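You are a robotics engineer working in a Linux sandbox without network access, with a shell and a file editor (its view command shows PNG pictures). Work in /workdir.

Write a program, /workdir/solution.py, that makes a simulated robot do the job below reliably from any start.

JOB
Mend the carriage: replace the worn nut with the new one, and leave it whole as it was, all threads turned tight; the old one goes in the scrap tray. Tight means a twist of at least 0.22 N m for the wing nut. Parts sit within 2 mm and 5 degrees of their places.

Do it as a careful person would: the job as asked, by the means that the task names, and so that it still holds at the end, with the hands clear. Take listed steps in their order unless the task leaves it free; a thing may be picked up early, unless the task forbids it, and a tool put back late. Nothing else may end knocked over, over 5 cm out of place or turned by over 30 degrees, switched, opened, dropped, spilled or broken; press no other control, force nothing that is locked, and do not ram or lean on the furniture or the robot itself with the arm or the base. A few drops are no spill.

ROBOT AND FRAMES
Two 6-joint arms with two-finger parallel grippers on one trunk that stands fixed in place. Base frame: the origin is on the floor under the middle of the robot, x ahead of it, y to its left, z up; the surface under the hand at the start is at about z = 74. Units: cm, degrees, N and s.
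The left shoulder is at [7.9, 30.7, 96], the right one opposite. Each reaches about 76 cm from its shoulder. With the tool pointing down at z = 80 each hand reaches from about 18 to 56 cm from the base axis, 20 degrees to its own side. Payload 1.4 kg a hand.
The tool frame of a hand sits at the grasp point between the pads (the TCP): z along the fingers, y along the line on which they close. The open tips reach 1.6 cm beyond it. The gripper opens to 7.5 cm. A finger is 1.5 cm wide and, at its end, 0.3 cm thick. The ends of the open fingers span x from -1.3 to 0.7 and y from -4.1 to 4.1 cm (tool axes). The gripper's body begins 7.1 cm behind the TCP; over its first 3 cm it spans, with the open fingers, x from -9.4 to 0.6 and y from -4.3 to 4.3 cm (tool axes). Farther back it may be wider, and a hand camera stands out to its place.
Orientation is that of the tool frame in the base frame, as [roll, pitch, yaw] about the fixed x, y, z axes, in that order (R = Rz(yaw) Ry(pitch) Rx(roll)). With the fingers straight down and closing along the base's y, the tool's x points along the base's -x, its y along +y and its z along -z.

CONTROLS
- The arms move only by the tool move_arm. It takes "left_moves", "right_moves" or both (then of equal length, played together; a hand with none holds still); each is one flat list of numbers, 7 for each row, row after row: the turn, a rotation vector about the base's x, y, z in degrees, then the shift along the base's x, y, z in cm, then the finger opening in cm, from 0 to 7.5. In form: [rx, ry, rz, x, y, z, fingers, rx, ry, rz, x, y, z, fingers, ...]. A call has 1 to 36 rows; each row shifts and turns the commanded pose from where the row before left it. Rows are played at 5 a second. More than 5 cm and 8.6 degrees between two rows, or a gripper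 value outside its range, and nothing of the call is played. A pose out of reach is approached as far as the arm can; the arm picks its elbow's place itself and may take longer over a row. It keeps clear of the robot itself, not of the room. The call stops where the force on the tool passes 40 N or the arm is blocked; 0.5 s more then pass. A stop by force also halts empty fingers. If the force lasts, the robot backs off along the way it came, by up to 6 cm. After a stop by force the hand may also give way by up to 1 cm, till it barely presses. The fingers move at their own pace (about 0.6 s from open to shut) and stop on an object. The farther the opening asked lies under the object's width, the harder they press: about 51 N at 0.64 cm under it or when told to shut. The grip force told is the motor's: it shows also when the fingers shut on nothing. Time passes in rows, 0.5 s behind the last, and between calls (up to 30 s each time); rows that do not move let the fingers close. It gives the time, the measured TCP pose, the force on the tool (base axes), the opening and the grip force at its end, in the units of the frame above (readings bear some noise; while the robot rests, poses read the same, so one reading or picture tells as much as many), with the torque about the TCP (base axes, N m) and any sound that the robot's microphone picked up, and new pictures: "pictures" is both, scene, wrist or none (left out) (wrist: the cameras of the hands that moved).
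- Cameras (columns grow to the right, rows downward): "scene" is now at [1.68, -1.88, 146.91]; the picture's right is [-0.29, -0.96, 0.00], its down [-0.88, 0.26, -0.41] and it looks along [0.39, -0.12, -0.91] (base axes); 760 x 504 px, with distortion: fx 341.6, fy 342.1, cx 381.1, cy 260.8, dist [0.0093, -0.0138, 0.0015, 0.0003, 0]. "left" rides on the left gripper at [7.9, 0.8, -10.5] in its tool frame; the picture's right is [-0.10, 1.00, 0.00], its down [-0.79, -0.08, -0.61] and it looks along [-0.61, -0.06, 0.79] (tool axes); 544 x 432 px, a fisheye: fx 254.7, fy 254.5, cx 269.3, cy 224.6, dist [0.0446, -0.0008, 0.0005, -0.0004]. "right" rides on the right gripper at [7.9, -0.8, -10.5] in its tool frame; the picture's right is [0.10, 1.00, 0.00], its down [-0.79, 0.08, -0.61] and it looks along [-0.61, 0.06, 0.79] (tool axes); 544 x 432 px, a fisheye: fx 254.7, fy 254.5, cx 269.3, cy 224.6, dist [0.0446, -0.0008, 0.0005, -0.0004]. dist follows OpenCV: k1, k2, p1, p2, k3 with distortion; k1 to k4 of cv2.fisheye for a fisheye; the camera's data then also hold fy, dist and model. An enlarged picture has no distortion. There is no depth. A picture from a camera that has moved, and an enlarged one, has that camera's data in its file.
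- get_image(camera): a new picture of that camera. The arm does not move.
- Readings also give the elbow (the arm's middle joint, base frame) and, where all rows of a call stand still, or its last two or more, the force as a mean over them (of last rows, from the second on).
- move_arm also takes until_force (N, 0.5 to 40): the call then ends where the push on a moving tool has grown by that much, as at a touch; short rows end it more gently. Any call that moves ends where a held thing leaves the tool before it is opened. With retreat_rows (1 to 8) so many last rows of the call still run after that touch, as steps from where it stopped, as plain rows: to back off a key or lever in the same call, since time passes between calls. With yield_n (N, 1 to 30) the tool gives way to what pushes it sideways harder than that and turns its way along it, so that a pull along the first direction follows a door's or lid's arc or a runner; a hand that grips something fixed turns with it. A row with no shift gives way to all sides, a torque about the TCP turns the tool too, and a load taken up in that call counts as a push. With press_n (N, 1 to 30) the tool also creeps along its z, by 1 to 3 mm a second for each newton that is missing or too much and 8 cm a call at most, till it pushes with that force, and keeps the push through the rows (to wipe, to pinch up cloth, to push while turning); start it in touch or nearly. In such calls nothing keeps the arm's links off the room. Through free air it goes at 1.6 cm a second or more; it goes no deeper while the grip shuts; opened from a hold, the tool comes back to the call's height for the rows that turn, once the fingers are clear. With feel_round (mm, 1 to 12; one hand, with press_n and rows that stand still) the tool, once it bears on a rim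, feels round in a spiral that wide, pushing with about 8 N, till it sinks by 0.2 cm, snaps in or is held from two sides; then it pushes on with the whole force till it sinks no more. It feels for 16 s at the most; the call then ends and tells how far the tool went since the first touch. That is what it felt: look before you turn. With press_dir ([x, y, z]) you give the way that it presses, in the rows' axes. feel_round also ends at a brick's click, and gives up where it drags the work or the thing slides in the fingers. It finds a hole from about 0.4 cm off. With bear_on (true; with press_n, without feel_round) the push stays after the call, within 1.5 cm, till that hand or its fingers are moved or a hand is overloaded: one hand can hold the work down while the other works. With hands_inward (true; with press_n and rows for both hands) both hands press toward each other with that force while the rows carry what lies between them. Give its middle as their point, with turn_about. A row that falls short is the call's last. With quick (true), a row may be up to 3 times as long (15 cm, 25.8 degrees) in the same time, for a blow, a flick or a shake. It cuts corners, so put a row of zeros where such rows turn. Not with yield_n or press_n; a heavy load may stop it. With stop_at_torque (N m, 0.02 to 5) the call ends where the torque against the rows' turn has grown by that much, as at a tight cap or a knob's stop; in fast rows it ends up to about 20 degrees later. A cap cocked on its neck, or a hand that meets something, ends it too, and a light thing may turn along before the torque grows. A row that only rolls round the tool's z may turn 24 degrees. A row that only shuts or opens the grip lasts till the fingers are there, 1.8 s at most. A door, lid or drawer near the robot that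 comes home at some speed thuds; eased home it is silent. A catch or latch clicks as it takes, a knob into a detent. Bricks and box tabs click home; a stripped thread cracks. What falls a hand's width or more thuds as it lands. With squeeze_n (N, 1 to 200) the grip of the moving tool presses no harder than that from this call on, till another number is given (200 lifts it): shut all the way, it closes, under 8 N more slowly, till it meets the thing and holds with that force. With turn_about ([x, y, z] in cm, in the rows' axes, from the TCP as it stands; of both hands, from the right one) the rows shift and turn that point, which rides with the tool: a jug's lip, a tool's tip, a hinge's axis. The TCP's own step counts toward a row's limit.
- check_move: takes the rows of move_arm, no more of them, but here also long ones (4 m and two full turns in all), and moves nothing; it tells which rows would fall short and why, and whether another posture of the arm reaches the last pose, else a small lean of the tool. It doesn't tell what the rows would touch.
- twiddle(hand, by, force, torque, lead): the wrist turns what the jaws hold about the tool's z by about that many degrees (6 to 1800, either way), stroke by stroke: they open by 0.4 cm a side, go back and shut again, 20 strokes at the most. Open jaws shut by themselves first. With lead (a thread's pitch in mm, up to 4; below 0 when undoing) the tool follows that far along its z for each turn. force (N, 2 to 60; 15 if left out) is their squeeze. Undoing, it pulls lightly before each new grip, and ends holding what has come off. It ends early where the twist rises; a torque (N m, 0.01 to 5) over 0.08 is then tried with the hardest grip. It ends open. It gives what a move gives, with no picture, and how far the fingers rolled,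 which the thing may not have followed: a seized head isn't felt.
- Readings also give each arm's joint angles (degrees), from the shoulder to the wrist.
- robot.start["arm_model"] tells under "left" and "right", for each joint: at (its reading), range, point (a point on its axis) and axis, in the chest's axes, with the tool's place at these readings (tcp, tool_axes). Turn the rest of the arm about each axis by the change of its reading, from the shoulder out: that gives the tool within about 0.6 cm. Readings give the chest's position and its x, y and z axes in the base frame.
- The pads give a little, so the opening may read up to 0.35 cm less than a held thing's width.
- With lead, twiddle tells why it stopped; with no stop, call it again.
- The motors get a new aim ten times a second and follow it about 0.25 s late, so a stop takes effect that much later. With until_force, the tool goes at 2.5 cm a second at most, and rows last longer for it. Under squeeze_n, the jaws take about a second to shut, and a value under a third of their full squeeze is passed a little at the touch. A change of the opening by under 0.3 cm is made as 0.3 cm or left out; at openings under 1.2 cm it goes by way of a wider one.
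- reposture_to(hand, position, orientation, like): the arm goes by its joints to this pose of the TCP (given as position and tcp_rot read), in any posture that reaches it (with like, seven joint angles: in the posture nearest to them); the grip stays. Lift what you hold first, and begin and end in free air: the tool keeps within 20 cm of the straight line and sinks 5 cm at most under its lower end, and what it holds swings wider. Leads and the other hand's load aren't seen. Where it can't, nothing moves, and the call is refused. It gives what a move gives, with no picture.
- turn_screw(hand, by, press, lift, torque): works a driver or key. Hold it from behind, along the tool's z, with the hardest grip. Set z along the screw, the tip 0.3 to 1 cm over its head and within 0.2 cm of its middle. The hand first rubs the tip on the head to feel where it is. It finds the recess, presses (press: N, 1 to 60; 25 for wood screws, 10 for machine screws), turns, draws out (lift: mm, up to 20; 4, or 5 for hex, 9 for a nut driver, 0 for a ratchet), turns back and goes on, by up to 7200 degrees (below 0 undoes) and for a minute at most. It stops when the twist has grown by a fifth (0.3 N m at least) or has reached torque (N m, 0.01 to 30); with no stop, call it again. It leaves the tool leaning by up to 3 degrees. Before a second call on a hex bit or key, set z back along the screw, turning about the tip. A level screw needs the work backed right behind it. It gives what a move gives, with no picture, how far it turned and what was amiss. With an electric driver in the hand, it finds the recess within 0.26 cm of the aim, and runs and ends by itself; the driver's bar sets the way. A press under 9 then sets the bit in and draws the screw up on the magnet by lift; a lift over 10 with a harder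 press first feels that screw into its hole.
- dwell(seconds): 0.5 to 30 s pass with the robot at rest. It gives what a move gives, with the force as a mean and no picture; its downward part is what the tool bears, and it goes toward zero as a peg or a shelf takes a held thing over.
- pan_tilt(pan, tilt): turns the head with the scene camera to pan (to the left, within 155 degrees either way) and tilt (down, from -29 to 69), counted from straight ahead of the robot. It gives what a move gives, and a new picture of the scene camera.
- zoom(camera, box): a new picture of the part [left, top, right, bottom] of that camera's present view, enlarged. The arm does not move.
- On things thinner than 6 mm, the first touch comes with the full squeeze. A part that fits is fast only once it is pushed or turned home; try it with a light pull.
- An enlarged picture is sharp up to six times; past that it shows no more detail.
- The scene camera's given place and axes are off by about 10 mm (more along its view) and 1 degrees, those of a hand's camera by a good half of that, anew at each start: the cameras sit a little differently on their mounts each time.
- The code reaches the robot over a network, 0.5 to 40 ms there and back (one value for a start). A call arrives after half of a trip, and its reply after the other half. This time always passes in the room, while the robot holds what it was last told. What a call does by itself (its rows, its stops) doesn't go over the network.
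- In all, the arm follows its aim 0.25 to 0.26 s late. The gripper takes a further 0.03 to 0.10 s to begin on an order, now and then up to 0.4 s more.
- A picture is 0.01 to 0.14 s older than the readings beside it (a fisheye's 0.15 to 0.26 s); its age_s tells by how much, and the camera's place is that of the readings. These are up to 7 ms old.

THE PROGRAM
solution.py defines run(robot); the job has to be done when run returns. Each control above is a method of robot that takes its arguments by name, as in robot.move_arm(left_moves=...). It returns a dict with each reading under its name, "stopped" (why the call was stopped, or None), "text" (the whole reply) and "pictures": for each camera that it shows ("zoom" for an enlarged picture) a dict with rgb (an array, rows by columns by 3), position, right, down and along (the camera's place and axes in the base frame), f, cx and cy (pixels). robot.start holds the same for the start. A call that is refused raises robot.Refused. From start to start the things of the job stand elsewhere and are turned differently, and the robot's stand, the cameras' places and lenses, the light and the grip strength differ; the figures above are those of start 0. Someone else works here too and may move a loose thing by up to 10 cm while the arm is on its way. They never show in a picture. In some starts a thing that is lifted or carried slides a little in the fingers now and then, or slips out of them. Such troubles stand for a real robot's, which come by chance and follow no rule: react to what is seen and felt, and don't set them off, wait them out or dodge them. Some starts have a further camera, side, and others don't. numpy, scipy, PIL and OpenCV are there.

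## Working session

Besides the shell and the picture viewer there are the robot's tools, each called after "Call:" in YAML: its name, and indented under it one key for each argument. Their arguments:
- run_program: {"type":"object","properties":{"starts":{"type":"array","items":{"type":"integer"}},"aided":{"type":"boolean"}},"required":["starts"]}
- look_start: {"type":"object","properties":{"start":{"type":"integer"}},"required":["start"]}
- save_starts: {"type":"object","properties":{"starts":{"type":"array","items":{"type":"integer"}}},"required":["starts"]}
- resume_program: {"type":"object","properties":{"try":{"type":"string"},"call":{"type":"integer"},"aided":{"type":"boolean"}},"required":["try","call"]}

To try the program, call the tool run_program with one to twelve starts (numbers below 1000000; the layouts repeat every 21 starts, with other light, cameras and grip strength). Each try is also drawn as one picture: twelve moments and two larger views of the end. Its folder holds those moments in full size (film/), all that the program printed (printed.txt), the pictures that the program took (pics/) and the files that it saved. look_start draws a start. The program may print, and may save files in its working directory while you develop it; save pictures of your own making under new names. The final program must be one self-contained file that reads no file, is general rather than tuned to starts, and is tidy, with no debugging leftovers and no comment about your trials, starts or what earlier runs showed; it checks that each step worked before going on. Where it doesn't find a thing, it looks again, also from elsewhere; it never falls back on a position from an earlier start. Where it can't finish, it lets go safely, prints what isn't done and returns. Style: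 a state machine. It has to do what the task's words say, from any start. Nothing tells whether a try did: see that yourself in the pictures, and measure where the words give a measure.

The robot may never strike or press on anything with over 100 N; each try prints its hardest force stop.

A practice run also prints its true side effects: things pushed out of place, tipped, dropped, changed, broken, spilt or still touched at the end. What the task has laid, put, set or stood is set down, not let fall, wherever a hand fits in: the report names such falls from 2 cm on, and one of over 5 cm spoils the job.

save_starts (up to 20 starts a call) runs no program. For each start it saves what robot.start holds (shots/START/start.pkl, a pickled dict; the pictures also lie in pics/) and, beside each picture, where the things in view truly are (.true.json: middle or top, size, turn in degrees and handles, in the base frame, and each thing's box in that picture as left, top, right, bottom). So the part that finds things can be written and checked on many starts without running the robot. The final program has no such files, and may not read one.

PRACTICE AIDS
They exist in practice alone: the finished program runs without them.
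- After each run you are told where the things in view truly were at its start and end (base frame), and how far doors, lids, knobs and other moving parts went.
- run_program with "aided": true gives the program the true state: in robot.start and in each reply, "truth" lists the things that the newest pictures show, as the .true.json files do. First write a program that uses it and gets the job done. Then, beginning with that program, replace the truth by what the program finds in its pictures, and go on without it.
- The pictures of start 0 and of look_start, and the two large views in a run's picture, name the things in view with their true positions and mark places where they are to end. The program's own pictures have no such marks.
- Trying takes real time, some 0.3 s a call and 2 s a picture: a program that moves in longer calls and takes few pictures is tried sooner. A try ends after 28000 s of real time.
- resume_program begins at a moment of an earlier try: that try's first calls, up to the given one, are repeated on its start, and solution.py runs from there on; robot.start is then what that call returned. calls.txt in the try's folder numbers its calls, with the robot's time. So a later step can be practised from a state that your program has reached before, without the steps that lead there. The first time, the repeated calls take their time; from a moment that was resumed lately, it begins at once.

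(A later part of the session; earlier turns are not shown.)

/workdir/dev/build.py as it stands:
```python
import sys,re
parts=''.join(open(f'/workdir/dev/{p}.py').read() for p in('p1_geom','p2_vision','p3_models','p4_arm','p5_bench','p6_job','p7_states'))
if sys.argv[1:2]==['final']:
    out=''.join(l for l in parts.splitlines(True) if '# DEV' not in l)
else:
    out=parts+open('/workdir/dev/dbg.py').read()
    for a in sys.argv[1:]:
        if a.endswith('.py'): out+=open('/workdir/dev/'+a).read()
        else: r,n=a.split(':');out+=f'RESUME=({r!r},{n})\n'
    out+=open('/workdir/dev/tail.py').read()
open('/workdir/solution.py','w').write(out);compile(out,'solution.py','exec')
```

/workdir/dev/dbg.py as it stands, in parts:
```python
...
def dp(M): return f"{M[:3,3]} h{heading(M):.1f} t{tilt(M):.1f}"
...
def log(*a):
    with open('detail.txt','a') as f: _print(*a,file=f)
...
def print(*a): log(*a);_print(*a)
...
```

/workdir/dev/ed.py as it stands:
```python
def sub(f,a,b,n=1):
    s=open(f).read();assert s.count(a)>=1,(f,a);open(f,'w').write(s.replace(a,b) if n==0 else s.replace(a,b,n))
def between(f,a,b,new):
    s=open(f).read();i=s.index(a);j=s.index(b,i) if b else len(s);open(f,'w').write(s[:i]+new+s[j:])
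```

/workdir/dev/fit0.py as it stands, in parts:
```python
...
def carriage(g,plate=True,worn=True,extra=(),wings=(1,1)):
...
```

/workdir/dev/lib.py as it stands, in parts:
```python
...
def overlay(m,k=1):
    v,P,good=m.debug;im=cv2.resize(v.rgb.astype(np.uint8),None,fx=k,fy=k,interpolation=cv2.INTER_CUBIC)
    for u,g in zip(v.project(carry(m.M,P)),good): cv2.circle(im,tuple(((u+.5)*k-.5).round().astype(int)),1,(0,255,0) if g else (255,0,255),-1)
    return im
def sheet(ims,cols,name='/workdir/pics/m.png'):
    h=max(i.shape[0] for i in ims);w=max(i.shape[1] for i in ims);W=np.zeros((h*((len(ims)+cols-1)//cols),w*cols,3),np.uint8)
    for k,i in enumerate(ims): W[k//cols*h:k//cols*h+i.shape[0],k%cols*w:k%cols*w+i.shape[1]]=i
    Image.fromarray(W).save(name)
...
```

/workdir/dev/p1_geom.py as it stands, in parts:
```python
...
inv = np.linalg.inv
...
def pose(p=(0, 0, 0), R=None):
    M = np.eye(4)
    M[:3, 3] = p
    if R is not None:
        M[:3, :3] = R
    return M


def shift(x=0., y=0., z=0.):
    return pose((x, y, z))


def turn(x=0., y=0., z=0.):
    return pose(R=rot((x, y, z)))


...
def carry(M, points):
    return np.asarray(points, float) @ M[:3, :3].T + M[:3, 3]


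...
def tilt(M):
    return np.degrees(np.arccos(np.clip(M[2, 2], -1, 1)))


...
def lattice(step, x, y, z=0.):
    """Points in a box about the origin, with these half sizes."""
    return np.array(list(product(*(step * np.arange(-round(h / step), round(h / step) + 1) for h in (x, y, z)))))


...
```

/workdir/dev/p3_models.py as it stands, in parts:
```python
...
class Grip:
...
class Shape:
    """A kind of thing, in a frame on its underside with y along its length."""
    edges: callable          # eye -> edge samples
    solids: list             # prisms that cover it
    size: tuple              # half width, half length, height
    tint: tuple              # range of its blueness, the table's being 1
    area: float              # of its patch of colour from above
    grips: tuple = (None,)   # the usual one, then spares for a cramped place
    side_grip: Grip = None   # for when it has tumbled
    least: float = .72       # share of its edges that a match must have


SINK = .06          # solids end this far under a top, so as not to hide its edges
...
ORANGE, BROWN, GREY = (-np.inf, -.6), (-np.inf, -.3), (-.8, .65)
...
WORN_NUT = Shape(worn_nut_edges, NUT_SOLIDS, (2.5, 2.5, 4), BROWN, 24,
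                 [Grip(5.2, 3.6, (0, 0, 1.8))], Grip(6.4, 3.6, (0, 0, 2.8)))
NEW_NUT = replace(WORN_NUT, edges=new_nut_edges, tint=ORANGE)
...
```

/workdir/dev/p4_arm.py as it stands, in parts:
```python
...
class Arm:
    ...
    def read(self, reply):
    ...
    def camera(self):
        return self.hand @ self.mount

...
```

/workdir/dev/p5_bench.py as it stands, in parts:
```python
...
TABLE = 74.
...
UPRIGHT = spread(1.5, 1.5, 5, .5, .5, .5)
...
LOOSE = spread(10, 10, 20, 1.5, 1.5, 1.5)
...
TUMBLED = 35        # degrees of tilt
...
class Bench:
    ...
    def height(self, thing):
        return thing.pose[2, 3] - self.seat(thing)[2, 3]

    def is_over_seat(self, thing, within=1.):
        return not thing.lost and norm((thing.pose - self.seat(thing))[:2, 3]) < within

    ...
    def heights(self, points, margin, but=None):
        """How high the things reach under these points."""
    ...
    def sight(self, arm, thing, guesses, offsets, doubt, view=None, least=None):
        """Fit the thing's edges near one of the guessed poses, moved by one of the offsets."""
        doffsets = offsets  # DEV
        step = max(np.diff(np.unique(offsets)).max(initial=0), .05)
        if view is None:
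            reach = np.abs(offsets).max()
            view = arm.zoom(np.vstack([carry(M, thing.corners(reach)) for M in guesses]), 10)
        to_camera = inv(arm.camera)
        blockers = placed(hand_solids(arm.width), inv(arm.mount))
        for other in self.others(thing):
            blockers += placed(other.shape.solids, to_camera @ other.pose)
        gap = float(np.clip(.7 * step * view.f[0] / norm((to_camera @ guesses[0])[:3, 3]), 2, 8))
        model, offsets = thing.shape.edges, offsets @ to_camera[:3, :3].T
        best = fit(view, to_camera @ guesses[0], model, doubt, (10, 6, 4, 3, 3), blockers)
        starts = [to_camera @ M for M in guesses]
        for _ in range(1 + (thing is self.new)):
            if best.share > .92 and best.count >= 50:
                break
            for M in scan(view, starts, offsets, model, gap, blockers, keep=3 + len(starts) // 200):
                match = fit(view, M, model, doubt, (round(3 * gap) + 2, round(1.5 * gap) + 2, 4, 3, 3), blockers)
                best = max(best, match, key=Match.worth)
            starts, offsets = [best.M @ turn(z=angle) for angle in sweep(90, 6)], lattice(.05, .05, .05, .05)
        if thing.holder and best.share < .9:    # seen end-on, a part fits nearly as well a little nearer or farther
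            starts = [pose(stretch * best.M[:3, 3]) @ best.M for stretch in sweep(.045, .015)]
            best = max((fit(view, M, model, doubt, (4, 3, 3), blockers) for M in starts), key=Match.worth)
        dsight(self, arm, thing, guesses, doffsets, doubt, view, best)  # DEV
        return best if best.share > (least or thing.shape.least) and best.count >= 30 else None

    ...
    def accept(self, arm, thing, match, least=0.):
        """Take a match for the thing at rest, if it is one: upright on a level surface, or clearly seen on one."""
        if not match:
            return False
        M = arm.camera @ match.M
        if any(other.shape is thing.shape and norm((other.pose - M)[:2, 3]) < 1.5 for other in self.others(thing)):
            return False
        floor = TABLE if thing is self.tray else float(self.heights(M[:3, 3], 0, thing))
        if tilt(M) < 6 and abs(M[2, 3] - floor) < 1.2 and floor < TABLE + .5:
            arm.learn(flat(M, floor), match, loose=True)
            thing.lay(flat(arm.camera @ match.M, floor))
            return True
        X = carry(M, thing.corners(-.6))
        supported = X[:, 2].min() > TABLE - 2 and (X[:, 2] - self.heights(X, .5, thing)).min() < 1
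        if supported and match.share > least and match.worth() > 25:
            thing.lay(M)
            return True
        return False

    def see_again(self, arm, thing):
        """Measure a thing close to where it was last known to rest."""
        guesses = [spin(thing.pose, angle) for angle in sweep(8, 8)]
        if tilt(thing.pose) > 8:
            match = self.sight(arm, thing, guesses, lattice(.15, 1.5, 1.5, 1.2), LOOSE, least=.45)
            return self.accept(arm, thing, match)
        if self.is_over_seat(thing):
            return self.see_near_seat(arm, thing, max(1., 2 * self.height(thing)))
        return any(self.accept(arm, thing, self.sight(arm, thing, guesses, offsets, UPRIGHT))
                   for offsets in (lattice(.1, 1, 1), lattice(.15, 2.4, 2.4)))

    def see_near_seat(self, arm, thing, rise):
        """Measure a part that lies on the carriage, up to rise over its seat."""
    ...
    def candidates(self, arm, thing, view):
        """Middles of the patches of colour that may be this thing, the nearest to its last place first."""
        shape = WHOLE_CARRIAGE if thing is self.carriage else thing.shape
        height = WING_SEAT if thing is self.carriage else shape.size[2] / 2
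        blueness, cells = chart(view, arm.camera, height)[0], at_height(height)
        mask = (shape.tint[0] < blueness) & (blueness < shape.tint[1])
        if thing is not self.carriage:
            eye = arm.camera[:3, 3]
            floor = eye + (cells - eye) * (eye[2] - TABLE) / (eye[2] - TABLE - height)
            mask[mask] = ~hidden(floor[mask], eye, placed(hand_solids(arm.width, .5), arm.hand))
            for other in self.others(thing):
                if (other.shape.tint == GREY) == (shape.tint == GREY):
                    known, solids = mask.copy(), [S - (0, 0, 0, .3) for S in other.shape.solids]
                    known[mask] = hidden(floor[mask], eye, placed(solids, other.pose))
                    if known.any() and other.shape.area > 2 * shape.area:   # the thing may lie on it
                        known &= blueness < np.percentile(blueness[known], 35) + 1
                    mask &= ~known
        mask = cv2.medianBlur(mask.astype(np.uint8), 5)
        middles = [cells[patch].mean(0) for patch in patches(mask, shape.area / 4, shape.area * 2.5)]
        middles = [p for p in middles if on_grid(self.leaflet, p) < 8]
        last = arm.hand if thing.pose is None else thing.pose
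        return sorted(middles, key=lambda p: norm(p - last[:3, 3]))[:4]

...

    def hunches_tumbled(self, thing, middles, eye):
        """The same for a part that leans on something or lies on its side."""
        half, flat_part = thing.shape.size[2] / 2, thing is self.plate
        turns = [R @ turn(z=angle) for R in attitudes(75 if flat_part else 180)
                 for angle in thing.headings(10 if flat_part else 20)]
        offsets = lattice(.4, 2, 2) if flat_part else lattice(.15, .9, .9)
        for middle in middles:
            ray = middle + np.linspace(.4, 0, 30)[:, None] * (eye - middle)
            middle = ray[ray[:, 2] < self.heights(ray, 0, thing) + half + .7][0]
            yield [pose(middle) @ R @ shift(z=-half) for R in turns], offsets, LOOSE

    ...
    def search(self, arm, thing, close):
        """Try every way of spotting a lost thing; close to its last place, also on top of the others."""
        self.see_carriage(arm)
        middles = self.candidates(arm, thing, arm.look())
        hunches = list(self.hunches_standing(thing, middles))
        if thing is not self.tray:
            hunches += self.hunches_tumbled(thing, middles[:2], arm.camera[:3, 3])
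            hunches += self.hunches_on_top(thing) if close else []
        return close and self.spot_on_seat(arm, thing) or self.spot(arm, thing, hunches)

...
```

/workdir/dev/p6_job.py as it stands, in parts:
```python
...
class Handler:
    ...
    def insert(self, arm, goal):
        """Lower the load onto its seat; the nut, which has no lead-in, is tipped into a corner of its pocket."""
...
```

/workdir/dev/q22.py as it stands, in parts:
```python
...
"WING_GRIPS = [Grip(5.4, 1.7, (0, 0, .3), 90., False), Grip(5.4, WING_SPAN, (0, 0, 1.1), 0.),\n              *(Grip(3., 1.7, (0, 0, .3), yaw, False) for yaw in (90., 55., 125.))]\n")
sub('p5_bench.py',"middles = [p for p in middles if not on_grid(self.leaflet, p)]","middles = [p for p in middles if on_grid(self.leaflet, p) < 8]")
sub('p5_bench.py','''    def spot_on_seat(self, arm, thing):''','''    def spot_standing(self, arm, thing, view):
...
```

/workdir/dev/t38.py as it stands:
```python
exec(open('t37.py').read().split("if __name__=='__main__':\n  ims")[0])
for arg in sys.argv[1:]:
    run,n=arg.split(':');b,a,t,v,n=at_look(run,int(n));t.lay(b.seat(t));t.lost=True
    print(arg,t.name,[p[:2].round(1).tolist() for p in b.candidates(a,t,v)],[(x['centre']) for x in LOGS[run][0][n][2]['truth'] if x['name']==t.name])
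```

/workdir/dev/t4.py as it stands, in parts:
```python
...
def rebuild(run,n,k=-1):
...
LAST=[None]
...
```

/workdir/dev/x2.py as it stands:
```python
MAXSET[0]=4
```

```bash
cd /workdir/dev; cat > t40.py <<'E'
exec(open('t4.py').read().split("if __name__")[0])
import time
ims=[]
for arg in sys.argv[1:]:
    run,n=arg.split(':');b,a,t,s,v,log=rebuild(run,int(n));C=b.carriage.pose
    g=s['guesses'];print(arg,len(g),'guess middle',carry(g[0],(0,0,2)),[(x['centre'],x['tilt']) for x in log[int(n)][2]['truth'] if x['name']==t.name])
    for off in (s['offsets'],lattice(.15,1.5,1.5),lattice(.2,1.6,1.6)):
        t0=time.time();b.sight(a,t,g,off,s['doubt'],v);m=LAST[0];print('   ',m.count,round(m.share,2),dp(inv(C)@a.camera@m.M),carry(a.camera@m.M,(0,0,2)),round(time.time()-t0,1))
        ims.append(cv2.resize(overlay(m),(400,400)))
sheet(ims,6)
E
python3 t40.py 063_start318:709 063_start318:718 063_start318:727 063_start318:758 063_start318:766 062_start302:967 062_start302:987 062_start302:1031 062_start302:1074 062_start302:1122
```

```text
063_start318:709 1701 guess middle [59.04  2.65 76.54] [([58.7, 3.2, 76.2], 102)]
    66 0.61 [8.66 7.04 1.28] h-64.8 t58.0 [58.3   2.72 76.34] 5.2
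    60 0.56 [12.24  5.26  3.56] h26.9 t118.0 [58.8   2.52 76.63] 9.2
    61 0.55 [12.19  5.2   3.59] h15.8 t117.4 [58.75  2.48 76.67] 7.2
063_start318:718 1701 guess middle [59.1   2.61 76.54] [([58.7, 3.2, 76.2], 102)]
    51 0.48 [12.08  4.96  4.03] h15.2 t130.2 [59.03  2.41 76.74] 5.3
    57 0.52 [11.49  5.72  3.07] h24.2 t119.6 [58.07  2.92 76.09] 9.5
    48 0.44 [11.33  5.61  3.42] h22.6 t123.9 [58.    2.83 76.31] 7.3
063_start318:727 1701 guess middle [58.97  2.64 76.54] [([58.7, 3.2, 76.2], 102)]
    78 0.68 [11.99  5.7   2.75] h-90.1 t104.5 [58.3   2.75 76.25] 5.2
    78 0.68 [11.99  5.7   2.75] h-90.1 t104.5 [58.3   2.75 76.25] 9.4
    75 0.67 [11.95  5.66  2.8 ] h15.6 t104.6 [58.26  2.71 76.3 ] 7.6
063_start318:758 1701 guess middle [58.97  2.68 76.57] [([58.7, 3.2, 76.2], 102)]
    67 0.61 [13.26  5.56  2.87] h-38.6 t127.3 [59.88  2.4  75.65] 5.7
    67 0.61 [13.26  5.56  2.87] h-38.6 t127.3 [59.88  2.4  75.65] 10.6
    52 0.48 [8.94 6.42 1.03] h70.2 t43.3 [58.49  2.84 76.49] 8.2
063_start318:766 1701 guess middle [59.06  2.62 76.57] [([58.7, 3.2, 76.2], 102)]
    49 0.49 [12.2   5.21  4.11] h-39.6 t133.6 [59.12  2.47 76.73] 6.2
    49 0.49 [12.2   5.21  4.11] h-39.6 t133.6 [59.12  2.47 76.73] 12.0
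    55 0.51 [10.6   5.84  4.64] h42.9 t153.6 [58.    2.81 76.85] 10.4
062_start302:967 1701 guess middle [40.02 -1.71 77.48] [([39.4, -2.3, 76.2], 102)]
    65 0.59 [-8.2  -6.25  2.58] h-43.4 t87.1 [40.11 -1.94 76.68] 8.9
    65 0.59 [-8.2  -6.25  2.58] h-43.4 t87.1 [40.11 -1.94 76.68] 14.4
    63 0.57 [-8.18 -6.37  2.34] h-45.3 t86.9 [40.15 -2.06 76.45] 11.2
062_start302:987 1701 guess middle [40.18 -1.57 77.47] [([39.4, -2.3, 76.2], 102)]
    56 0.53 [-7.51 -5.63  4.04] h-104.8 t122.4 [40.44 -1.89 76.97] 8.7
    56 0.53 [-7.51 -5.63  4.04] h-104.8 t122.4 [40.44 -1.89 76.97] 14.4
    49 0.45 [-6.8  -3.92  5.32] h29.1 t122.7 [41.1  -0.16 78.24] 11.7
062_start302:1031 1701 guess middle [39.82 -2.29 77.21] [([39.4, -2.3, 76.2], 102)]
    57 0.51 [-10.49  -5.02   2.63] h8.0 t59.3 [40.33 -2.54 77.66] 8.8
    59 0.53 [-10.46  -4.97   2.58] h-18.2 t59.4 [40.36 -2.5  77.6 ] 14.3
    50 0.47 [-8.64 -6.55  3.39] h12.8 t90.1 [39.36 -2.44 77.38] 12.1
062_start302:1074 1701 guess middle [39.22 -0.54 77.22] [([39.0, -0.6, 76.0], 97)]
    62 0.56 [-8.93 -4.57  2.88] h-110.3 t74.8 [38.81 -0.72 77.41] 8.7
    62 0.56 [-8.93 -4.57  2.88] h-110.3 t74.8 [38.81 -0.72 77.41] 15.0
    49 0.45 [-8.92 -4.5   2.76] h-169.0 t75.6 [38.83 -0.62 77.25] 11.5
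062_start302:1122 1701 guess middle [39.11 -0.96 77.5 ] [([39.2, -0.9, 76.0], 97)]
    54 0.5 [-12.69  -3.4    2.99] h10.9 t75.0 [38.28 -1.09 77.5 ] 9.1
    54 0.5 [-12.69  -3.4    2.99] h10.9 t75.0 [38.28 -1.09 77.5 ] 14.7
    55 0.51 [-10.33  -3.19   2.73] h-42.5 t60.5 [40.19  0.12 77.72] 11.4
```

```bash
cd /workdir/dev; grep -n "def attitudes" -A8 p1_geom.py; cat > t40.py <<'E'
exec(open('t4.py').read().split("if __name__")[0])
import time
ims=[]
for arg in sys.argv[1:]:
    run,n=arg.split(':');b,a,t,s,v,log=rebuild(run,int(n));C=b.carriage.pose
    g=s['guesses'];print(arg,len(g),'guess middle',carry(g[0],(0,0,2)),[(x['centre'],x['tilt']) for x in log[int(n)][2]['truth'] if x['name']==t.name])
    eye=a.camera[:3,3];mid=carry(g[0],(0,0,2));mid=eye+(mid-eye)*(eye[2]-76)/(eye[2]-mid[2])
    for st,rs,off in ((10,30,lattice(.15,1.2,1.2)),(7.5,20,lattice(.15,1.2,1.2))):
        g=[pose(mid+(0,0,.1))@turn(z=w)@turn(y=100)@turn(z=r)@shift(z=-2) for w in np.arange(0,360,st) for r in range(0,180,rs)]
        t0=time.time();b.sight(a,t,g,off,s['doubt'],v);m=LAST[0];print('   ',m.count,round(m.share,2),dp(inv(C)@a.camera@m.M),carry(a.camera@m.M,(0,0,2)),round(time.time()-t0,1))
        ims.append(cv2.resize(overlay(m),(400,400)))
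sheet(ims,5)
E
python3 t40.py 063_start318:709 063_start318:718 063_start318:727 063_start318:758 063_start318:766 062_start302:967 062_start302:987 062_start302:1031 062_start302:1074 062_start302:1122
```

```text
103:def attitudes(most, step=15):
104-    """Turns that tip a thing in any direction, by up to this many degrees."""
105-    return [turn(z=way) @ turn(y=angle) @ turn(z=-way) for angle in range(0, most + 1, step)
106-            for way in np.linspace(0, 360, int(360 / step * np.sin(np.radians(angle))) + 1, endpoint=False)]
107-
108-
109-def tool_at(p, yaw=0., lean=0.):
110-    """Tool pose with the fingers down, leaning away from the hand's camera."""
111-    return pose(p) @ turn(z=yaw) @ turn(y=180 - lean)
063_start318:709 1701 guess middle [59.04  2.65 76.54] [([58.7, 3.2, 76.2], 102)]
    37 0.35 [9.24 5.68 2.22] h145.9 t95.5 [59.34  2.74 76.02] 1.7
    40 0.38 [10.    5.78  1.66] h102.1 t98.4 [59.57  3.72 75.37] 3.3
063_start318:718 1701 guess middle [59.1   2.61 76.54] [([58.7, 3.2, 76.2], 102)]
    38 0.36 [10.07  6.78  2.26] h85.3 t103.0 [60.19  3.51 75.81] 1.7
    38 0.36 [10.06  6.78  2.26] h85.1 t103.1 [60.18  3.54 75.81] 3.2
063_start318:727 1701 guess middle [58.97  2.64 76.54] [([58.7, 3.2, 76.2], 102)]
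    67 0.6 [12.13  5.45  3.01] h175.5 t109.6 [58.55  2.66 76.34] 1.9
    77 0.68 [12.16  5.77  2.62] h-41.2 t103.7 [58.46  2.81 76.15] 3.2
063_start318:758 1701 guess middle [58.97  2.68 76.57] [([58.7, 3.2, 76.2], 102)]
    53 0.5 [10.52  4.34  2.5 ] h113.1 t102.2 [59.25  2.75 76.08] 1.8
    43 0.51 [10.81  4.34  2.26] h110.8 t100.7 [59.43  2.8  75.88] 2.7
063_start318:766 1701 guess middle [59.06  2.62 76.57] [([58.7, 3.2, 76.2], 102)]
    42 0.39 [12.4   8.19  1.86] h-156.6 t98.2 [59.77  2.92 75.57] 1.6
    55 0.52 [11.16  7.99  2.15] h40.2 t102.6 [58.98  2.61 75.72] 2.8
062_start302:967 1701 guess middle [40.02 -1.71 77.48] [([39.4, -2.3, 76.2], 102)]
    66 0.61 [-10.62  -5.15   2.57] h137.9 t103.4 [40.26 -1.97 76.1 ] 1.6
    49 0.58 [-10.46  -5.34   2.2 ] h143.5 t100.6 [40.41 -2.05 75.83] 2.9
062_start302:987 1701 guess middle [40.18 -1.57 77.47] [([39.4, -2.3, 76.2], 102)]
    58 0.54 [-8.11 -6.65  2.6 ] h146.0 t96.6 [40.24 -2.34 76.37] 1.6
    52 0.5 [-8.1  -6.62  2.66] h145.5 t97.2 [40.25 -2.31 76.41] 2.9
062_start302:1031 1701 guess middle [39.82 -2.29 77.21] [([39.4, -2.3, 76.2], 102)]
    95 0.9 [-8.23 -6.01  2.49] h151.3 t102.3 [40.03 -1.77 76.06] 1.6
    96 0.91 [-8.23 -6.01  2.48] h151.3 t102.2 [40.03 -1.77 76.06] 2.9
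062_start302:1074 1701 guess middle [39.22 -0.54 77.22] [([39.0, -0.6, 76.0], 97)]
    94 0.91 [-8.45 -4.25  2.12] h118.7 t97.3 [39.64 -0.05 75.87] 1.5
    94 0.91 [-8.45 -4.25  2.12] h118.7 t97.3 [39.64 -0.05 75.87] 2.8
062_start302:1122 1701 guess middle [39.11 -0.96 77.5 ] [([39.2, -0.9, 76.0], 97)]
    88 0.87 [-8.22 -4.49  1.99] h116.7 t97.4 [39.87 -0.28 75.74] 1.5
    88 0.87 [-8.22 -4.49  1.99] h116.7 t97.4 [39.87 -0.28 75.74] 3.2
```

```bash
cd /workdir/dev; cat p2_vision.py | sed -n 60,231p; sed -n 60,157p p3_models.py
```

```text
    for k, corner in enumerate([(a - r, b - r), (r - a, b - r), (r - a, r - b), (a - r, r - b)]):
        n = np.array([np.cos(k * np.pi / 2), np.sin(k * np.pi / 2)])
        length = 2 * ((a if k % 2 else b) - r)
        count = round(length / step)
        for i in range(count):
            rows.append([*(corner + r * n + np.array([n[1], -n[0]]) * length * (1 - (i + .5) / count)), *n])
        count = round(r * np.pi / 2 / step)
        for i in range(count):
            angle = (k + (i + .5) / count) * np.pi / 2
            n = np.array([np.cos(angle), np.sin(angle)])
            rows.append([*(corner + r * n), *n])
    return np.array(rows) + [*centre, 0, 0]


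def circle(r, centre=(0, 0), count=24):
    angle = (np.arange(count) + .5) * 2 * np.pi / count
    n = np.c_[np.cos(angle), np.sin(angle)]
    return np.c_[r * n + centre, n]


def rim(outline, z, colour):
    """Edge samples (point, tangent, colour weights) of an outline at height z."""
    n = len(outline)
    return np.c_[outline[:, :2], np.broadcast_to(z, n), -outline[:, 3], outline[:, 2], np.zeros(n),
                 np.tile(colour, (n, 1))]


def line(a, b, colour, count):
    """Edge samples from a to b, with the inside on their left as the camera sees them."""
    a, b = np.array(a, float), np.array(b, float)
    return np.c_[np.linspace(a, b, count), np.tile(np.r_[(b - a) / norm(b - a), colour], (count, 1))]


def facing(outline, eye):
    return ((eye[:2] - outline[:, :2]) * outline[:, 2:]).sum(1) > 0


def lathe(*profile, centre=(0, 0)):
    """Corner points of a round part from its (radius, height) profile."""
    return np.vstack([rim(circle(r, centre, 48), z, ANY)[:, :3] for r, z in profile])


def slab(outline, z0, z1):
    return np.vstack([rim(outline, z, ANY)[:, :3] for z in (z0, z1)])


def silhouette(corners, eye, colour, step):
    """Edge samples round a convex part as it is seen from the eye."""
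    rays = corners - eye
    along = rays.mean(0)
    u = np.cross(along, (.6, .8, .01))
    v = np.cross(along, u)
    image = rays @ np.c_[u / norm(u), v / norm(v)] / (rays @ along)[:, None] * (along @ along)
    ring = ConvexHull(image).vertices[::-1]
    ring = np.r_[ring, ring[0]]
    ends = np.r_[0, np.cumsum(norm(np.diff(image[ring], axis=0), axis=1))]
    at = np.interp(np.arange(step / 2, ends[-1], step), ends, np.arange(len(ring)))
    a, b = corners[ring[at.astype(int)]], corners[ring[at.astype(int) + 1]]
    return np.c_[a + (at % 1)[:, None] * (b - a), (b - a) / norm(b - a, axis=1)[:, None], np.tile(colour, (len(at), 1))]


def prism(outline, z0, z1, grow=0.):
    """A convex solid as rows of half spaces."""
    o = outline[np.unique(outline[:, 2:].round(2), axis=0, return_index=True)[1]]
    sides = np.c_[o[:, 2:], np.zeros(len(o)), -(o[:, :2] * o[:, 2:]).sum(1) - grow]
    return np.r_[sides, [[0, 0, 1, -z1 - grow], [0, 0, -1, z0]]]


def hull(points, grow=0.):
    return np.unique(ConvexHull(points).equations.round(5), axis=0) - [0, 0, 0, grow]


def placed(solids, M):
    return [S @ inv(M) for S in solids]


def hidden(points, eye, solids):
    out = np.zeros(len(points), bool)
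    for S in solids:
        depth, rate = points @ S[:, :3].T + S[:, 3], (eye - points) @ S[:, :3].T
        t = -depth / np.where(np.abs(rate) < 1e-9, 1e-9, rate)
        out |= np.where(rate >= 0, t, 1).min(1) > np.maximum(np.where(rate < 0, t, 0).max(1), .004)
    return out


def unhidden(edges, eye, solids):
    return edges[~hidden(edges[:, :3], eye, solids)]


def normals(view, M, edges):
    """Pixel, tangent and outward normal of every sample."""
    uv = view.project(carry(M, edges[:, :3]))
    t = view.project(carry(M, edges[:, :3] + .01 * edges[:, 3:6])) - uv
    t /= norm(t, axis=1)[:, None] + 1e-12
    return uv, t, np.c_[-t[:, 1], t[:, 0]]


def strength(step, edges):
    """How much a colour step from outside to inside speaks for each edge."""
    colour = edges[:, 6:]
    return np.where(colour.any(1), (step * colour).sum(-1), norm(step, axis=-1) / 1.7)


def visible(view, M, model, blockers):
    eye = inv(M)[:3, 3]
    edges = unhidden(model(eye), eye, placed(blockers, inv(M)))
    return edges[view.shows(carry(M, edges[:, :3]))]


def scan(view, guesses, offsets, model, gap, blockers=(), keep=1):
    """The guesses, each moved by its best offset, whose edges stand out most; gap is in pixels."""
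    soft, ranked = view.blurred(gap / 2), []
    for M in guesses:
        edges = visible(view, M, model, blockers)
        if len(edges) >= 8:
            n = gap * normals(view, M, edges)[2]
            uv = view.project(carry(M, edges[:, :3]) + offsets[:, None])
            score = np.tanh(strength(soft.colours(uv - n) - soft.colours(uv + n), edges) / 25).mean(1)
            ranked.append((score.max(), pose(offsets[score.argmax()]) @ M))
    return [M for _, M in sorted(ranked, key=lambda entry: -entry[0])[:keep]]


def search(view, M, edges, reach):
    """Where the picture has each edge, within reach pixels of the model."""
    offsets = np.arange(-reach - 3, reach + 3.1, .5)
    uv, t, n = normals(view, M, edges)
    grid = (uv[:, None, None] + offsets[:, None, None] * n[:, None, None]
            + np.array([-1.5, 0, 1.5])[:, None] * t[:, None, None])
    slope = 2 * gaussian_filter1d(view.colours(grid).mean(2), 2, axis=1, order=1, mode='nearest')
    g = strength(-slope.swapaxes(0, 1), edges).T
    core = g[:, 6:-6]
    peaks = np.where((core >= g[:, 5:-7]) & (core >= g[:, 7:-5]), core, 0)
    k = np.argmax(peaks * np.exp(-.5 * (offsets[6:-6] / reach) ** 2), 1)
    i = np.arange(len(edges))
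    a, b, c = g[i, k + 5], g[i, k + 6], g[i, k + 7]
    offset = offsets[k + 6] + .5 * np.clip(.5 * (a - c) / np.minimum(a - 2 * b + c, -1e-6), -1, 1)
    return uv + offset[:, None] * n, n, peaks[i, k] > 2


class Match:
    """A fitted pose in the camera's frame, with its support and its information matrix."""

    def __init__(self, M, count=0, share=0., information=None):
        self.M, self.count, self.share, self.information = M, count, share, information

    def worth(self):
        return self.count * self.share


def fit(view, guess, model, doubt, reaches=(12, 7, 4, 3, 3), blockers=(), start=None):
    """Fit model(eye) -> edges to the picture; doubt is the covariance of the guess."""
    M = guess if start is None else start
    prior = inv(doubt)
    for reach in reaches:
        edges = visible(view, M, model, blockers)
        if len(edges) < 8:
            return Match(M)
        points = edges[:, :3]
        found, n, clear = search(view, M, edges, reach)
        for tolerance in (.6, .4, .3, .25):
            X = carry(M, points)
            uv = view.project(X)
            error = ((found - uv) * n).sum(1)
            g = np.stack([((view.project(X + 1e-3 * axis) - uv) * n).sum(1) for axis in M[:3, :3].T], 1) * 1e3
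            J = np.c_[np.radians(np.cross(points, g)), g]
            s = max(1., reach * tolerance)
            w = clear / (1 + (error / s) ** 2) ** 2 / (1.5 * s) ** 2
            information = J.T @ (J * w[:, None])
            M = M @ twist(np.linalg.solve(information + prior, J.T @ (w * error) - prior @ untwist(inv(guess) @ M)))
    good = clear & (np.abs(((found - view.project(carry(M, points))) * n).sum(1)) < 1.5)
    return dmatch(Match(M, good.sum(), good.mean(), information), view, points, good)  # DEV
    return Match(M, good.sum(), good.mean(), information)
    return prism(rounded(a + .08, b + .08, r, centre=centre), z0, z1 - SINK)


STUDS = (-6.4, 6.4)
PITCH = .125        # of the studs' thread
THREAD = .7         # height over the plate at which a wing nut comes off its thread
PLATE_SEAT, NUT_SEAT, WING_SEAT, STUD_TOP, TRAY_FLOOR = 4., 3.2, 4.8, 5.93, .4

BASE_RIM = rounded(4.99, 10.48, 0, .4)
SCREW_RIMS = np.vstack([circle(.5, (x, y), 12) for x in (-3.895, 3.895) for y in (-9.39, 9.39)])
BOSS_RIM, LOBE_RIM = rounded(2.9, 3.39, .5), rounded(1.59, 7.99, .8)
BODY_RIM = np.r_[BOSS_RIM[(np.abs(BOSS_RIM[:, 0]) > 1.8)], LOBE_RIM[np.abs(LOBE_RIM[:, 1]) > 3.6]]
POCKET_RIM = rounded(2.275, 2.575, 0)
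BODY = [block(2.9, 3.4, .5, 1.2, 4), block(1.6, 8, .8, 1.2, 4)] \
    + [block(.4, .4, .4, 4, STUD_TOP, (0, y)) for y in STUDS]
PLATE_RIM = rounded(2.5, 8, .9)
WING = [(.64, .4), (.82, .38), (1.3, .6), (1.58, .85), (1.795, 1.15), (1.905, 1.8), (1.742, 2.115), (1.55, 2.19),
        (1.098, 2.19), (.642, 1.17)]
WING_SPAN = 3.8
WING_PARTS = [np.array([(x, s * r, z) for r, z in WING for x in (-.19, .19)]) for s in (-1, 1)]
WING_PARTS.append(lathe((.72, 0), (.853, .13), (.853, 1.075)))
WING_HULLS = [hull(part, -.02) for part in WING_PARTS]
FLANGE_RIM = np.array([(2.19 * np.sign(x), y, np.sign(x), 0) if abs(x) > 2.19 else (x, y, nx, ny)
                       for x, y, nx, ny in circle(2.485, count=60)])
BARREL = lathe((1.8, .8), (1.8, 3.88), (1.65, 4))
BARREL_HULL = [hull(BARREL, -.02)]
NUT_PARTS = [BARREL, slab(FLANGE_RIM, 0, .8)]
NUT_HULLS = [hull(part, -.02) for part in NUT_PARTS]
FITTED_PARTS = [block(1.8, 1.8, 1.8, 4, 7.2), block(2.55, 8, .9, 4, 4.8)] \
    + [block(.9, 1.9, .9, 4.8, 7, (0, y)) for y in STUDS]
TRAY_CORNERS = slab(rounded(6, 6.5, 1), 0, 2.8)


def bare_carriage_edges(eye):
    edges = np.r_[rim(BASE_RIM[~facing(BASE_RIM, eye)], 1.16, NOT_BLUE), rim(SCREW_RIMS, 1.25, DARK),
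                  rim(BODY_RIM, 3.98, LIGHT), rim(POCKET_RIM, 3.98, DARK)]
    return unhidden(edges, eye, BODY)


def whole_carriage_edges(eye, plate=shift(z=PLATE_SEAT)):
    outline = plate_edges(eye)
    outline[:, :3] = carry(plate, outline[:, :3])
    return unhidden(np.r_[bare_carriage_edges(eye), outline], eye, FITTED_PARTS)


def plate_edges(eye):
    return rim(PLATE_RIM, .755, WARM)


def wing_nut_edges(eye):
    side, top, bore = circle(.845, count=40), circle(.765, count=40), circle(.43)
    rings = [rim(side[facing(side, eye)], 1.07, LIGHT), rim(top[facing(top, eye)], 1.15, ANY),
             rim(circle(.515, count=40), 1.15, ANY), rim(bore[~facing(bore, eye)], 1.07, DARK)]
    return unhidden(np.vstack([silhouette(part, eye, ANY, .12) for part in WING_PARTS] + rings), eye, WING_HULLS)


def ring_edges(z):
    return np.r_[rim(circle(1.66), z + 4.01, RED), rim(circle(1.14), z + 4.01, -RED)]


def barrel_edges(eye):
    edges = silhouette(BARREL, eye, ANY, .25)
    return edges[edges[:, 2] > 1.2]


def tumbled_nut_edges(eye):
    bores = [rim(circle(1.), z, ANY) for z in (0, 4)]
    return unhidden(np.vstack([silhouette(part, eye, ANY, .25) for part in NUT_PARTS] + bores), eye, NUT_HULLS)


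def shows_top(eye):
    return eye[2] > 4 + .15 * norm(eye[:2])


def worn_nut_edges(eye):
    if not shows_top(eye):
        return tumbled_nut_edges(eye)
    sides = barrel_edges(eye)
    return np.r_[sides[sides[:, 2] < 3.8], ring_edges(0)]


def new_nut_edges(eye):
    if not shows_top(eye):
        return tumbled_nut_edges(eye)
    top, bore, near = circle(1.8, count=40), circle(1.), facing(FLANGE_RIM, eye)
    flange = np.r_[rim(FLANGE_RIM[near], .8, BRIGHT_RED), rim(FLANGE_RIM[~near], .8, WARM)]
    return np.r_[barrel_edges(eye), unhidden(flange, eye, BARREL_HULL),
                 rim(top[facing(top, eye)], 3.88, ANY), rim(bore[~facing(bore, eye)], 3.85, ANY)]


def tray_edges(eye):
    return silhouette(TRAY_CORNERS, eye, WARM, .4)


ORANGE, BROWN, GREY = (-np.inf, -.6), (-np.inf, -.3), (-.8, .65)
NUT_SOLIDS = [block(2.2, 2.5, 2, 0, .8), block(1.8, 1.8, 1.8, .8, 4)]
TRAY_SOLIDS = [block(6, 6.5, 0, 0, TRAY_FLOOR)] + [block(.15, 6.5, 0, 0, 2.8, (x, 0)) for x in (-5.85, 5.85)] \
    + [block(6, .15, 0, 0, 2.8, (0, y)) for y in (-6.35, 6.35)]
```

View /workdir/pics/m.png

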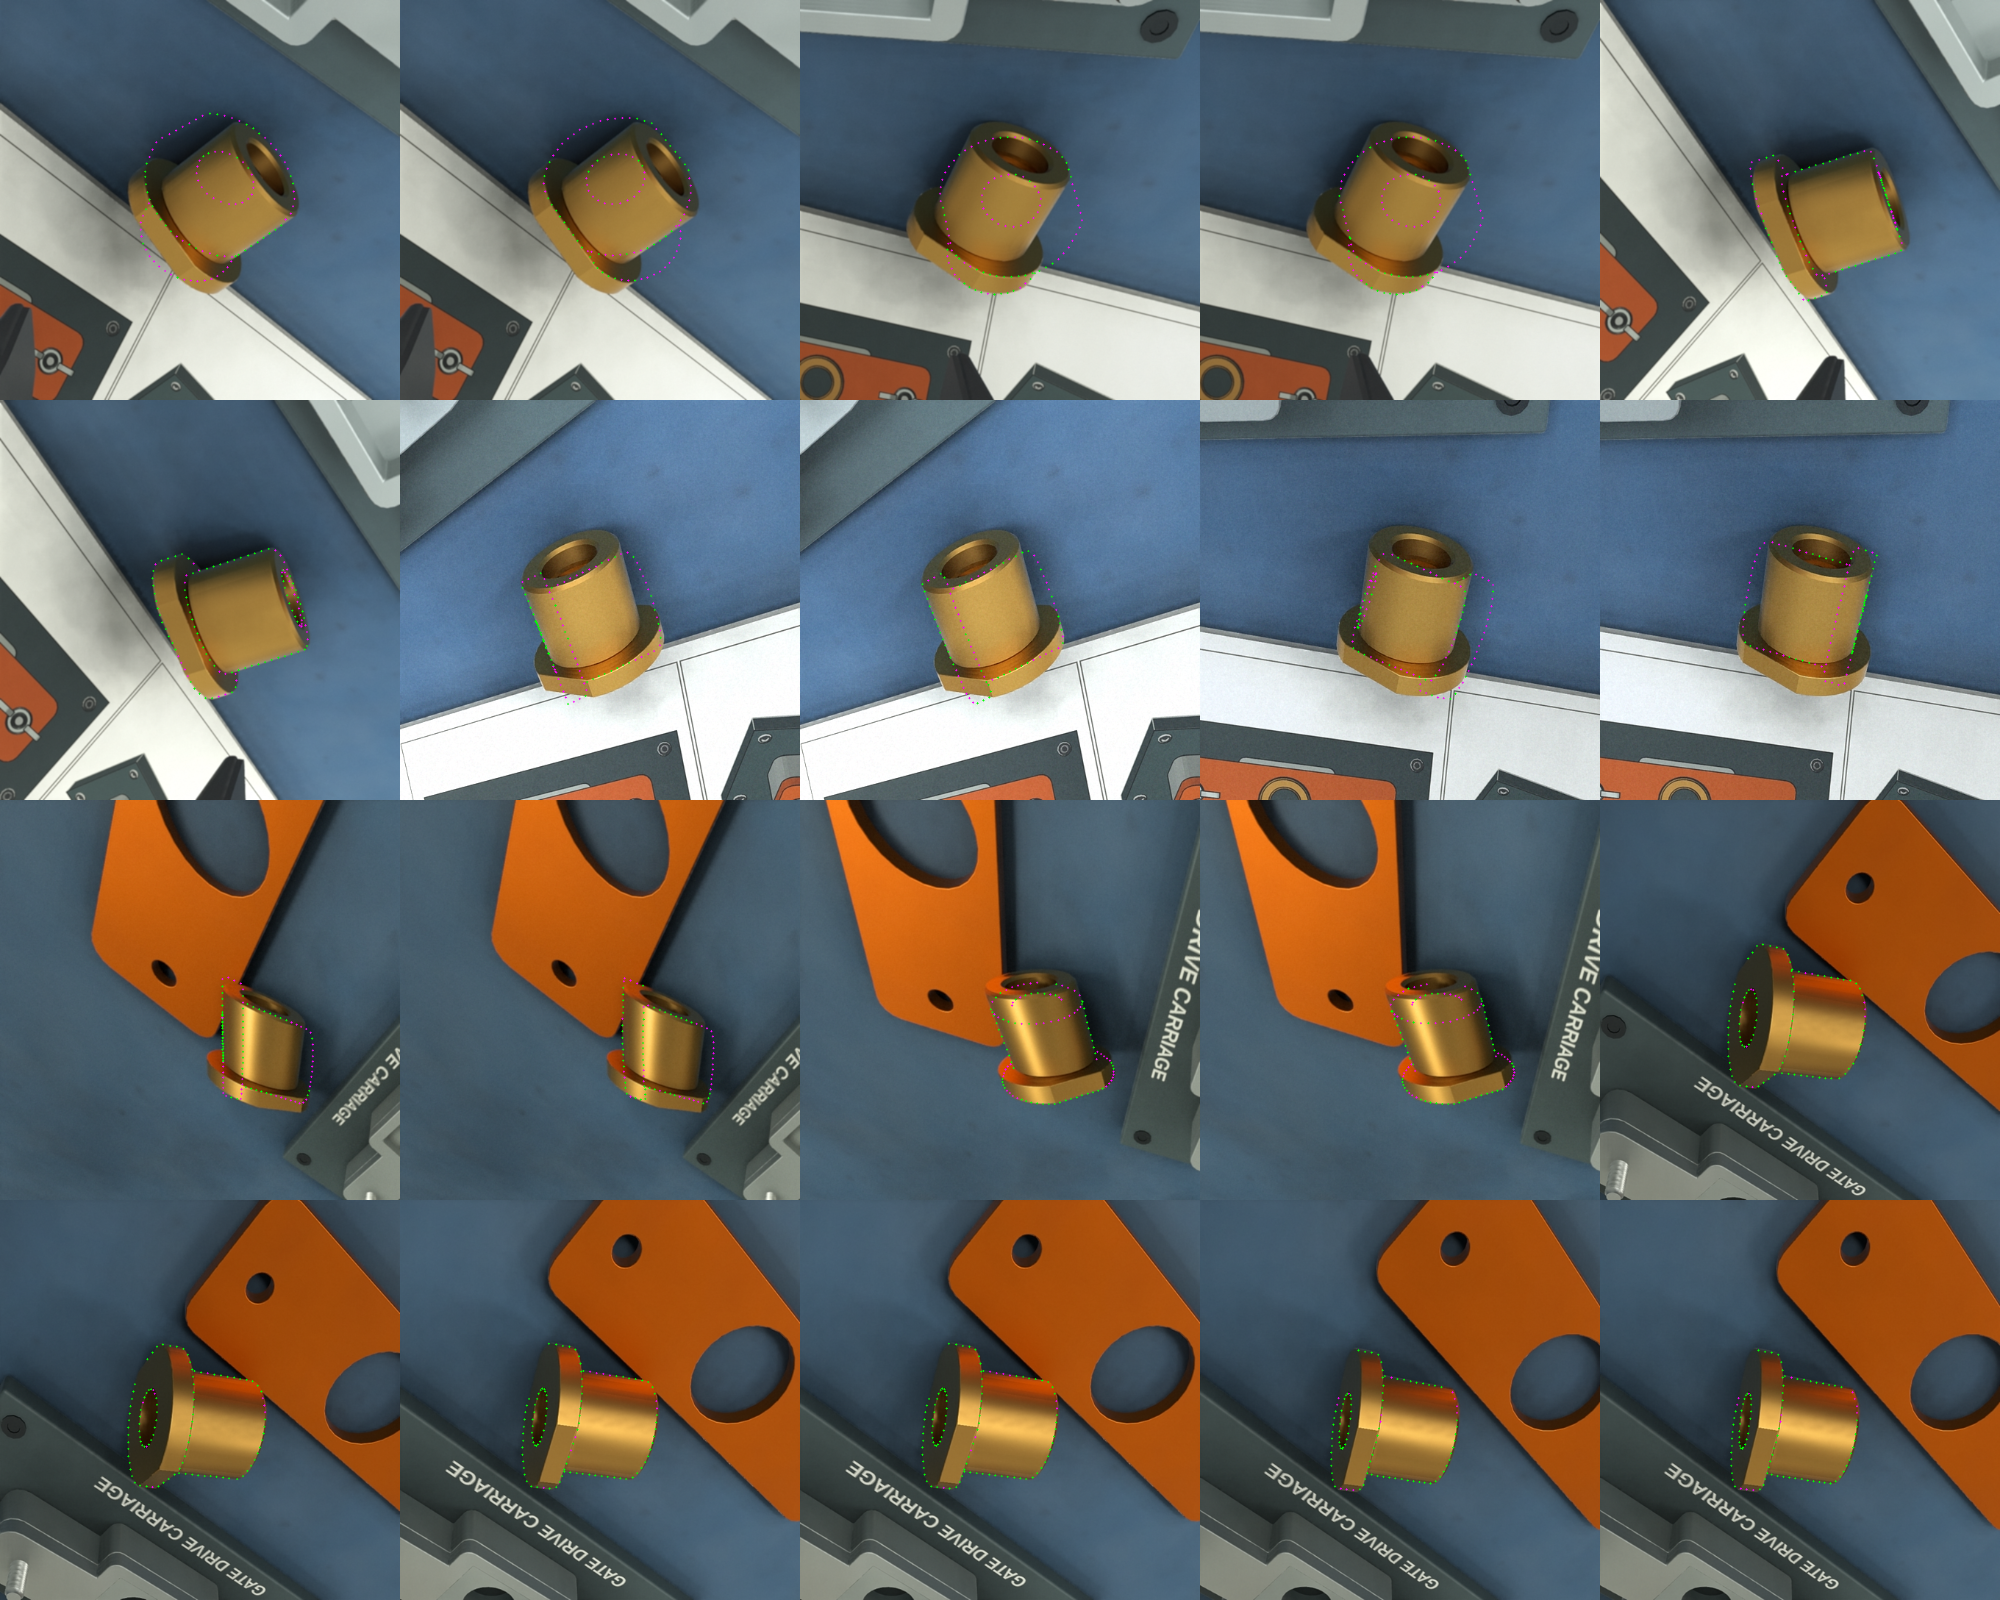

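```bash
cd /workdir/dev; cat > q24.py <<'E'
from ed import *
sub('p3_models.py',"""    least: float = .72       # share of its edges that a match must have
""","""    least: float = .72       # share of its edges that a match must have
    side_edges: callable = None
""")
sub('p3_models.py',"Grip(6.4, 3.6, (0, 0, 2.8)))","Grip(6.4, 3.6, (0, 0, 2.8)), side_edges=tumbled_nut_edges)")
sub('p5_bench.py',"""        model, offsets = thing.shape.edges, offsets @ to_camera[:3, :3].T
""","""        model = tilt(guesses[0]) > TUMBLED and thing.shape.side_edges or thing.shape.edges
        offsets = offsets @ to_camera[:3, :3].T
""")
sub('p5_bench.py',"""    def hunches_tumbled(self, thing, middles, eye):
        \"\"\"The same for a part that leans on something or lies on its side.\"\"\"
""","""    def hunches_lying(self, thing, middles):
        \"\"\"The same for a nut that lies on its side on the table.\"\"\"
        turns = [turn(z=way) @ turn(y=100) @ turn(z=roll) for way in range(0, 360, 10) for roll in range(0, 180, 30)]
        for middle in middles:
            yield [pose(middle) @ R @ shift(z=-thing.shape.size[2] / 2) for R in turns], lattice(.15, 1.2, 1.2), LOOSE

    def hunches_tumbled(self, thing, middles, eye):
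        \"\"\"The same for a part that leans on something in any attitude.\"\"\"
""")
sub('p5_bench.py',"""        if thing is not self.tray:
            hunches += self.hunches_tumbled""","""        if thing.shape.side_edges:
            hunches += self.hunches_lying(thing, middles[:2])
        if thing is not self.tray:
            hunches += self.hunches_tumbled""")
# a plate that is propped on something is not flat on the table
sub('p5_bench.py',"""        floor = TABLE if thing is self.tray else float(self.heights(M[:3, 3], 0, thing))
""","""        footprint = carry(M, lattice(.5, 2, 7.5) if thing is self.plate else np.zeros((1, 3)))
        floor = TABLE if thing is self.tray else self.heights(footprint, 0, thing).max()
""")
sub('p5_bench.py',"""        if tilt(thing.pose) > 8:
            match = self.sight(arm, thing, guesses, lattice(.15, 1.5, 1.5, 1.2), LOOSE, least=.45)
            return self.accept(arm, thing, match)
        if self.is_over_seat(thing):
            return self.see_near_seat(arm, thing, max(1., 2 * self.height(thing)))
        return any(self.accept(arm, thing, self.sight(arm, thing, guesses, offsets, UPRIGHT))
                   for offsets in (lattice(.1, 1, 1), lattice(.15, 2.4, 2.4)))
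""","""        leaning = (lattice(.15, 1.5, 1.5, 1.2), LOOSE)
        if tilt(thing.pose) > 8:
            return self.accept(arm, thing, self.sight(arm, thing, guesses, *leaning, least=.45))
        if self.is_over_seat(thing):
            return self.see_near_seat(arm, thing, max(1., 2 * self.height(thing)))
        ways = [(lattice(.1, 1, 1), UPRIGHT), (lattice(.15, 2.4, 2.4), UPRIGHT)]
        if thing.pose[2, 3] != TABLE:
            ways.insert(1, leaning)
        return any(self.accept(arm, thing, self.sight(arm, thing, guesses, *way)) for way in ways)
""")
# the tray's label looks like a wing nut
sub('p5_bench.py',"if (other.shape.tint == GREY) == (shape.tint == GREY):","if other is self.tray or (other.shape.tint == GREY) == (shape.tint == GREY):")
E
python3 q24.py; sed -i 's/for st,rs,off in .*/for st,rs,off in ((10,30,lattice(.15,1.2,1.2)),):/' t40.py; python3 t40.py 063_start318:709 063_start318:718 063_start318:727 063_start318:758 063_start318:766 062_start302:967 062_start302:987 062_start302:1031 062_start302:1074 062_start302:1122
```

```text
063_start318:709 1701 guess middle [59.04  2.65 76.54] [([58.7, 3.2, 76.2], 102)]
    89 0.77 [12.09  5.79  2.67] h-51.1 t102.8 [58.37  2.8  76.23] 1.8
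063_start318:718 1701 guess middle [59.1   2.61 76.54] [([58.7, 3.2, 76.2], 102)]
    81 0.68 [12.15  5.83  2.62] h-49.5 t102.7 [58.43  2.82 76.18] 1.8
063_start318:727 1701 guess middle [58.97  2.64 76.54] [([58.7, 3.2, 76.2], 102)]
    90 0.79 [12.02  5.71  2.73] h-50.5 t102.9 [58.31  2.72 76.28] 1.7
063_start318:758 1701 guess middle [58.97  2.68 76.57] [([58.7, 3.2, 76.2], 102)]
    90 0.76 [12.24  5.77  2.42] h-49.3 t100.6 [58.51  2.77 76.05] 1.8
063_start318:766 1701 guess middle [59.06  2.62 76.57] [([58.7, 3.2, 76.2], 102)]
    85 0.71 [12.23  5.82  2.49] h-47.0 t100.0 [58.49  2.81 76.14] 1.8
062_start302:967 1701 guess middle [40.02 -1.71 77.48] [([39.4, -2.3, 76.2], 102)]
    79 0.77 [-8.29 -6.04  2.61] h174.6 t104.6 [39.98 -1.82 76.1 ] 1.6
062_start302:987 1701 guess middle [40.18 -1.57 77.47] [([39.4, -2.3, 76.2], 102)]
    81 0.76 [-8.29 -6.    2.67] h-95.9 t104.8 [39.95 -1.79 76.16] 1.7
062_start302:1031 1701 guess middle [39.82 -2.29 77.21] [([39.4, -2.3, 76.2], 102)]
    95 0.9 [-8.23 -6.01  2.49] h151.3 t102.3 [40.03 -1.77 76.06] 1.7
062_start302:1074 1701 guess middle [39.22 -0.54 77.22] [([39.0, -0.6, 76.0], 97)]
    94 0.91 [-8.45 -4.25  2.12] h118.7 t97.3 [39.64 -0.05 75.87] 1.8
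062_start302:1122 1701 guess middle [39.11 -0.96 77.5 ] [([39.2, -0.9, 76.0], 97)]
    88 0.87 [-8.22 -4.49  1.99] h116.7 t97.4 [39.87 -0.28 75.74] 1.7
```

```bash
cd /workdir/dev; sed -i 's/if thing.pose\[2, 3\] != TABLE:/if thing.pose[2, 3] > TABLE + .05:/' p5_bench.py; sed -i "s/^SLIPS=.*/SLIPS=[('worn',3),('new',4),('plate',6),('wing',2)]/" x12.py; mkdir -p bak/064; cp p*.py bak/064; python3 t38.py 063_start312:1360 063_start310:1146 063_start307:1595; python3 build.py x2.py x12.py
```

```text
063_start312:1360 carriage [[48.2, 12.3], [75.8, 21.0], [49.6, -18.4], [75.0, -8.1]] []
063_start310:1146 carriage [[50.3, 8.4], [48.3, -22.4]] []
063_start307:1595 carriage [[47.7, 2.0], [45.2, -28.4], [76.9, -6.3]] []
```

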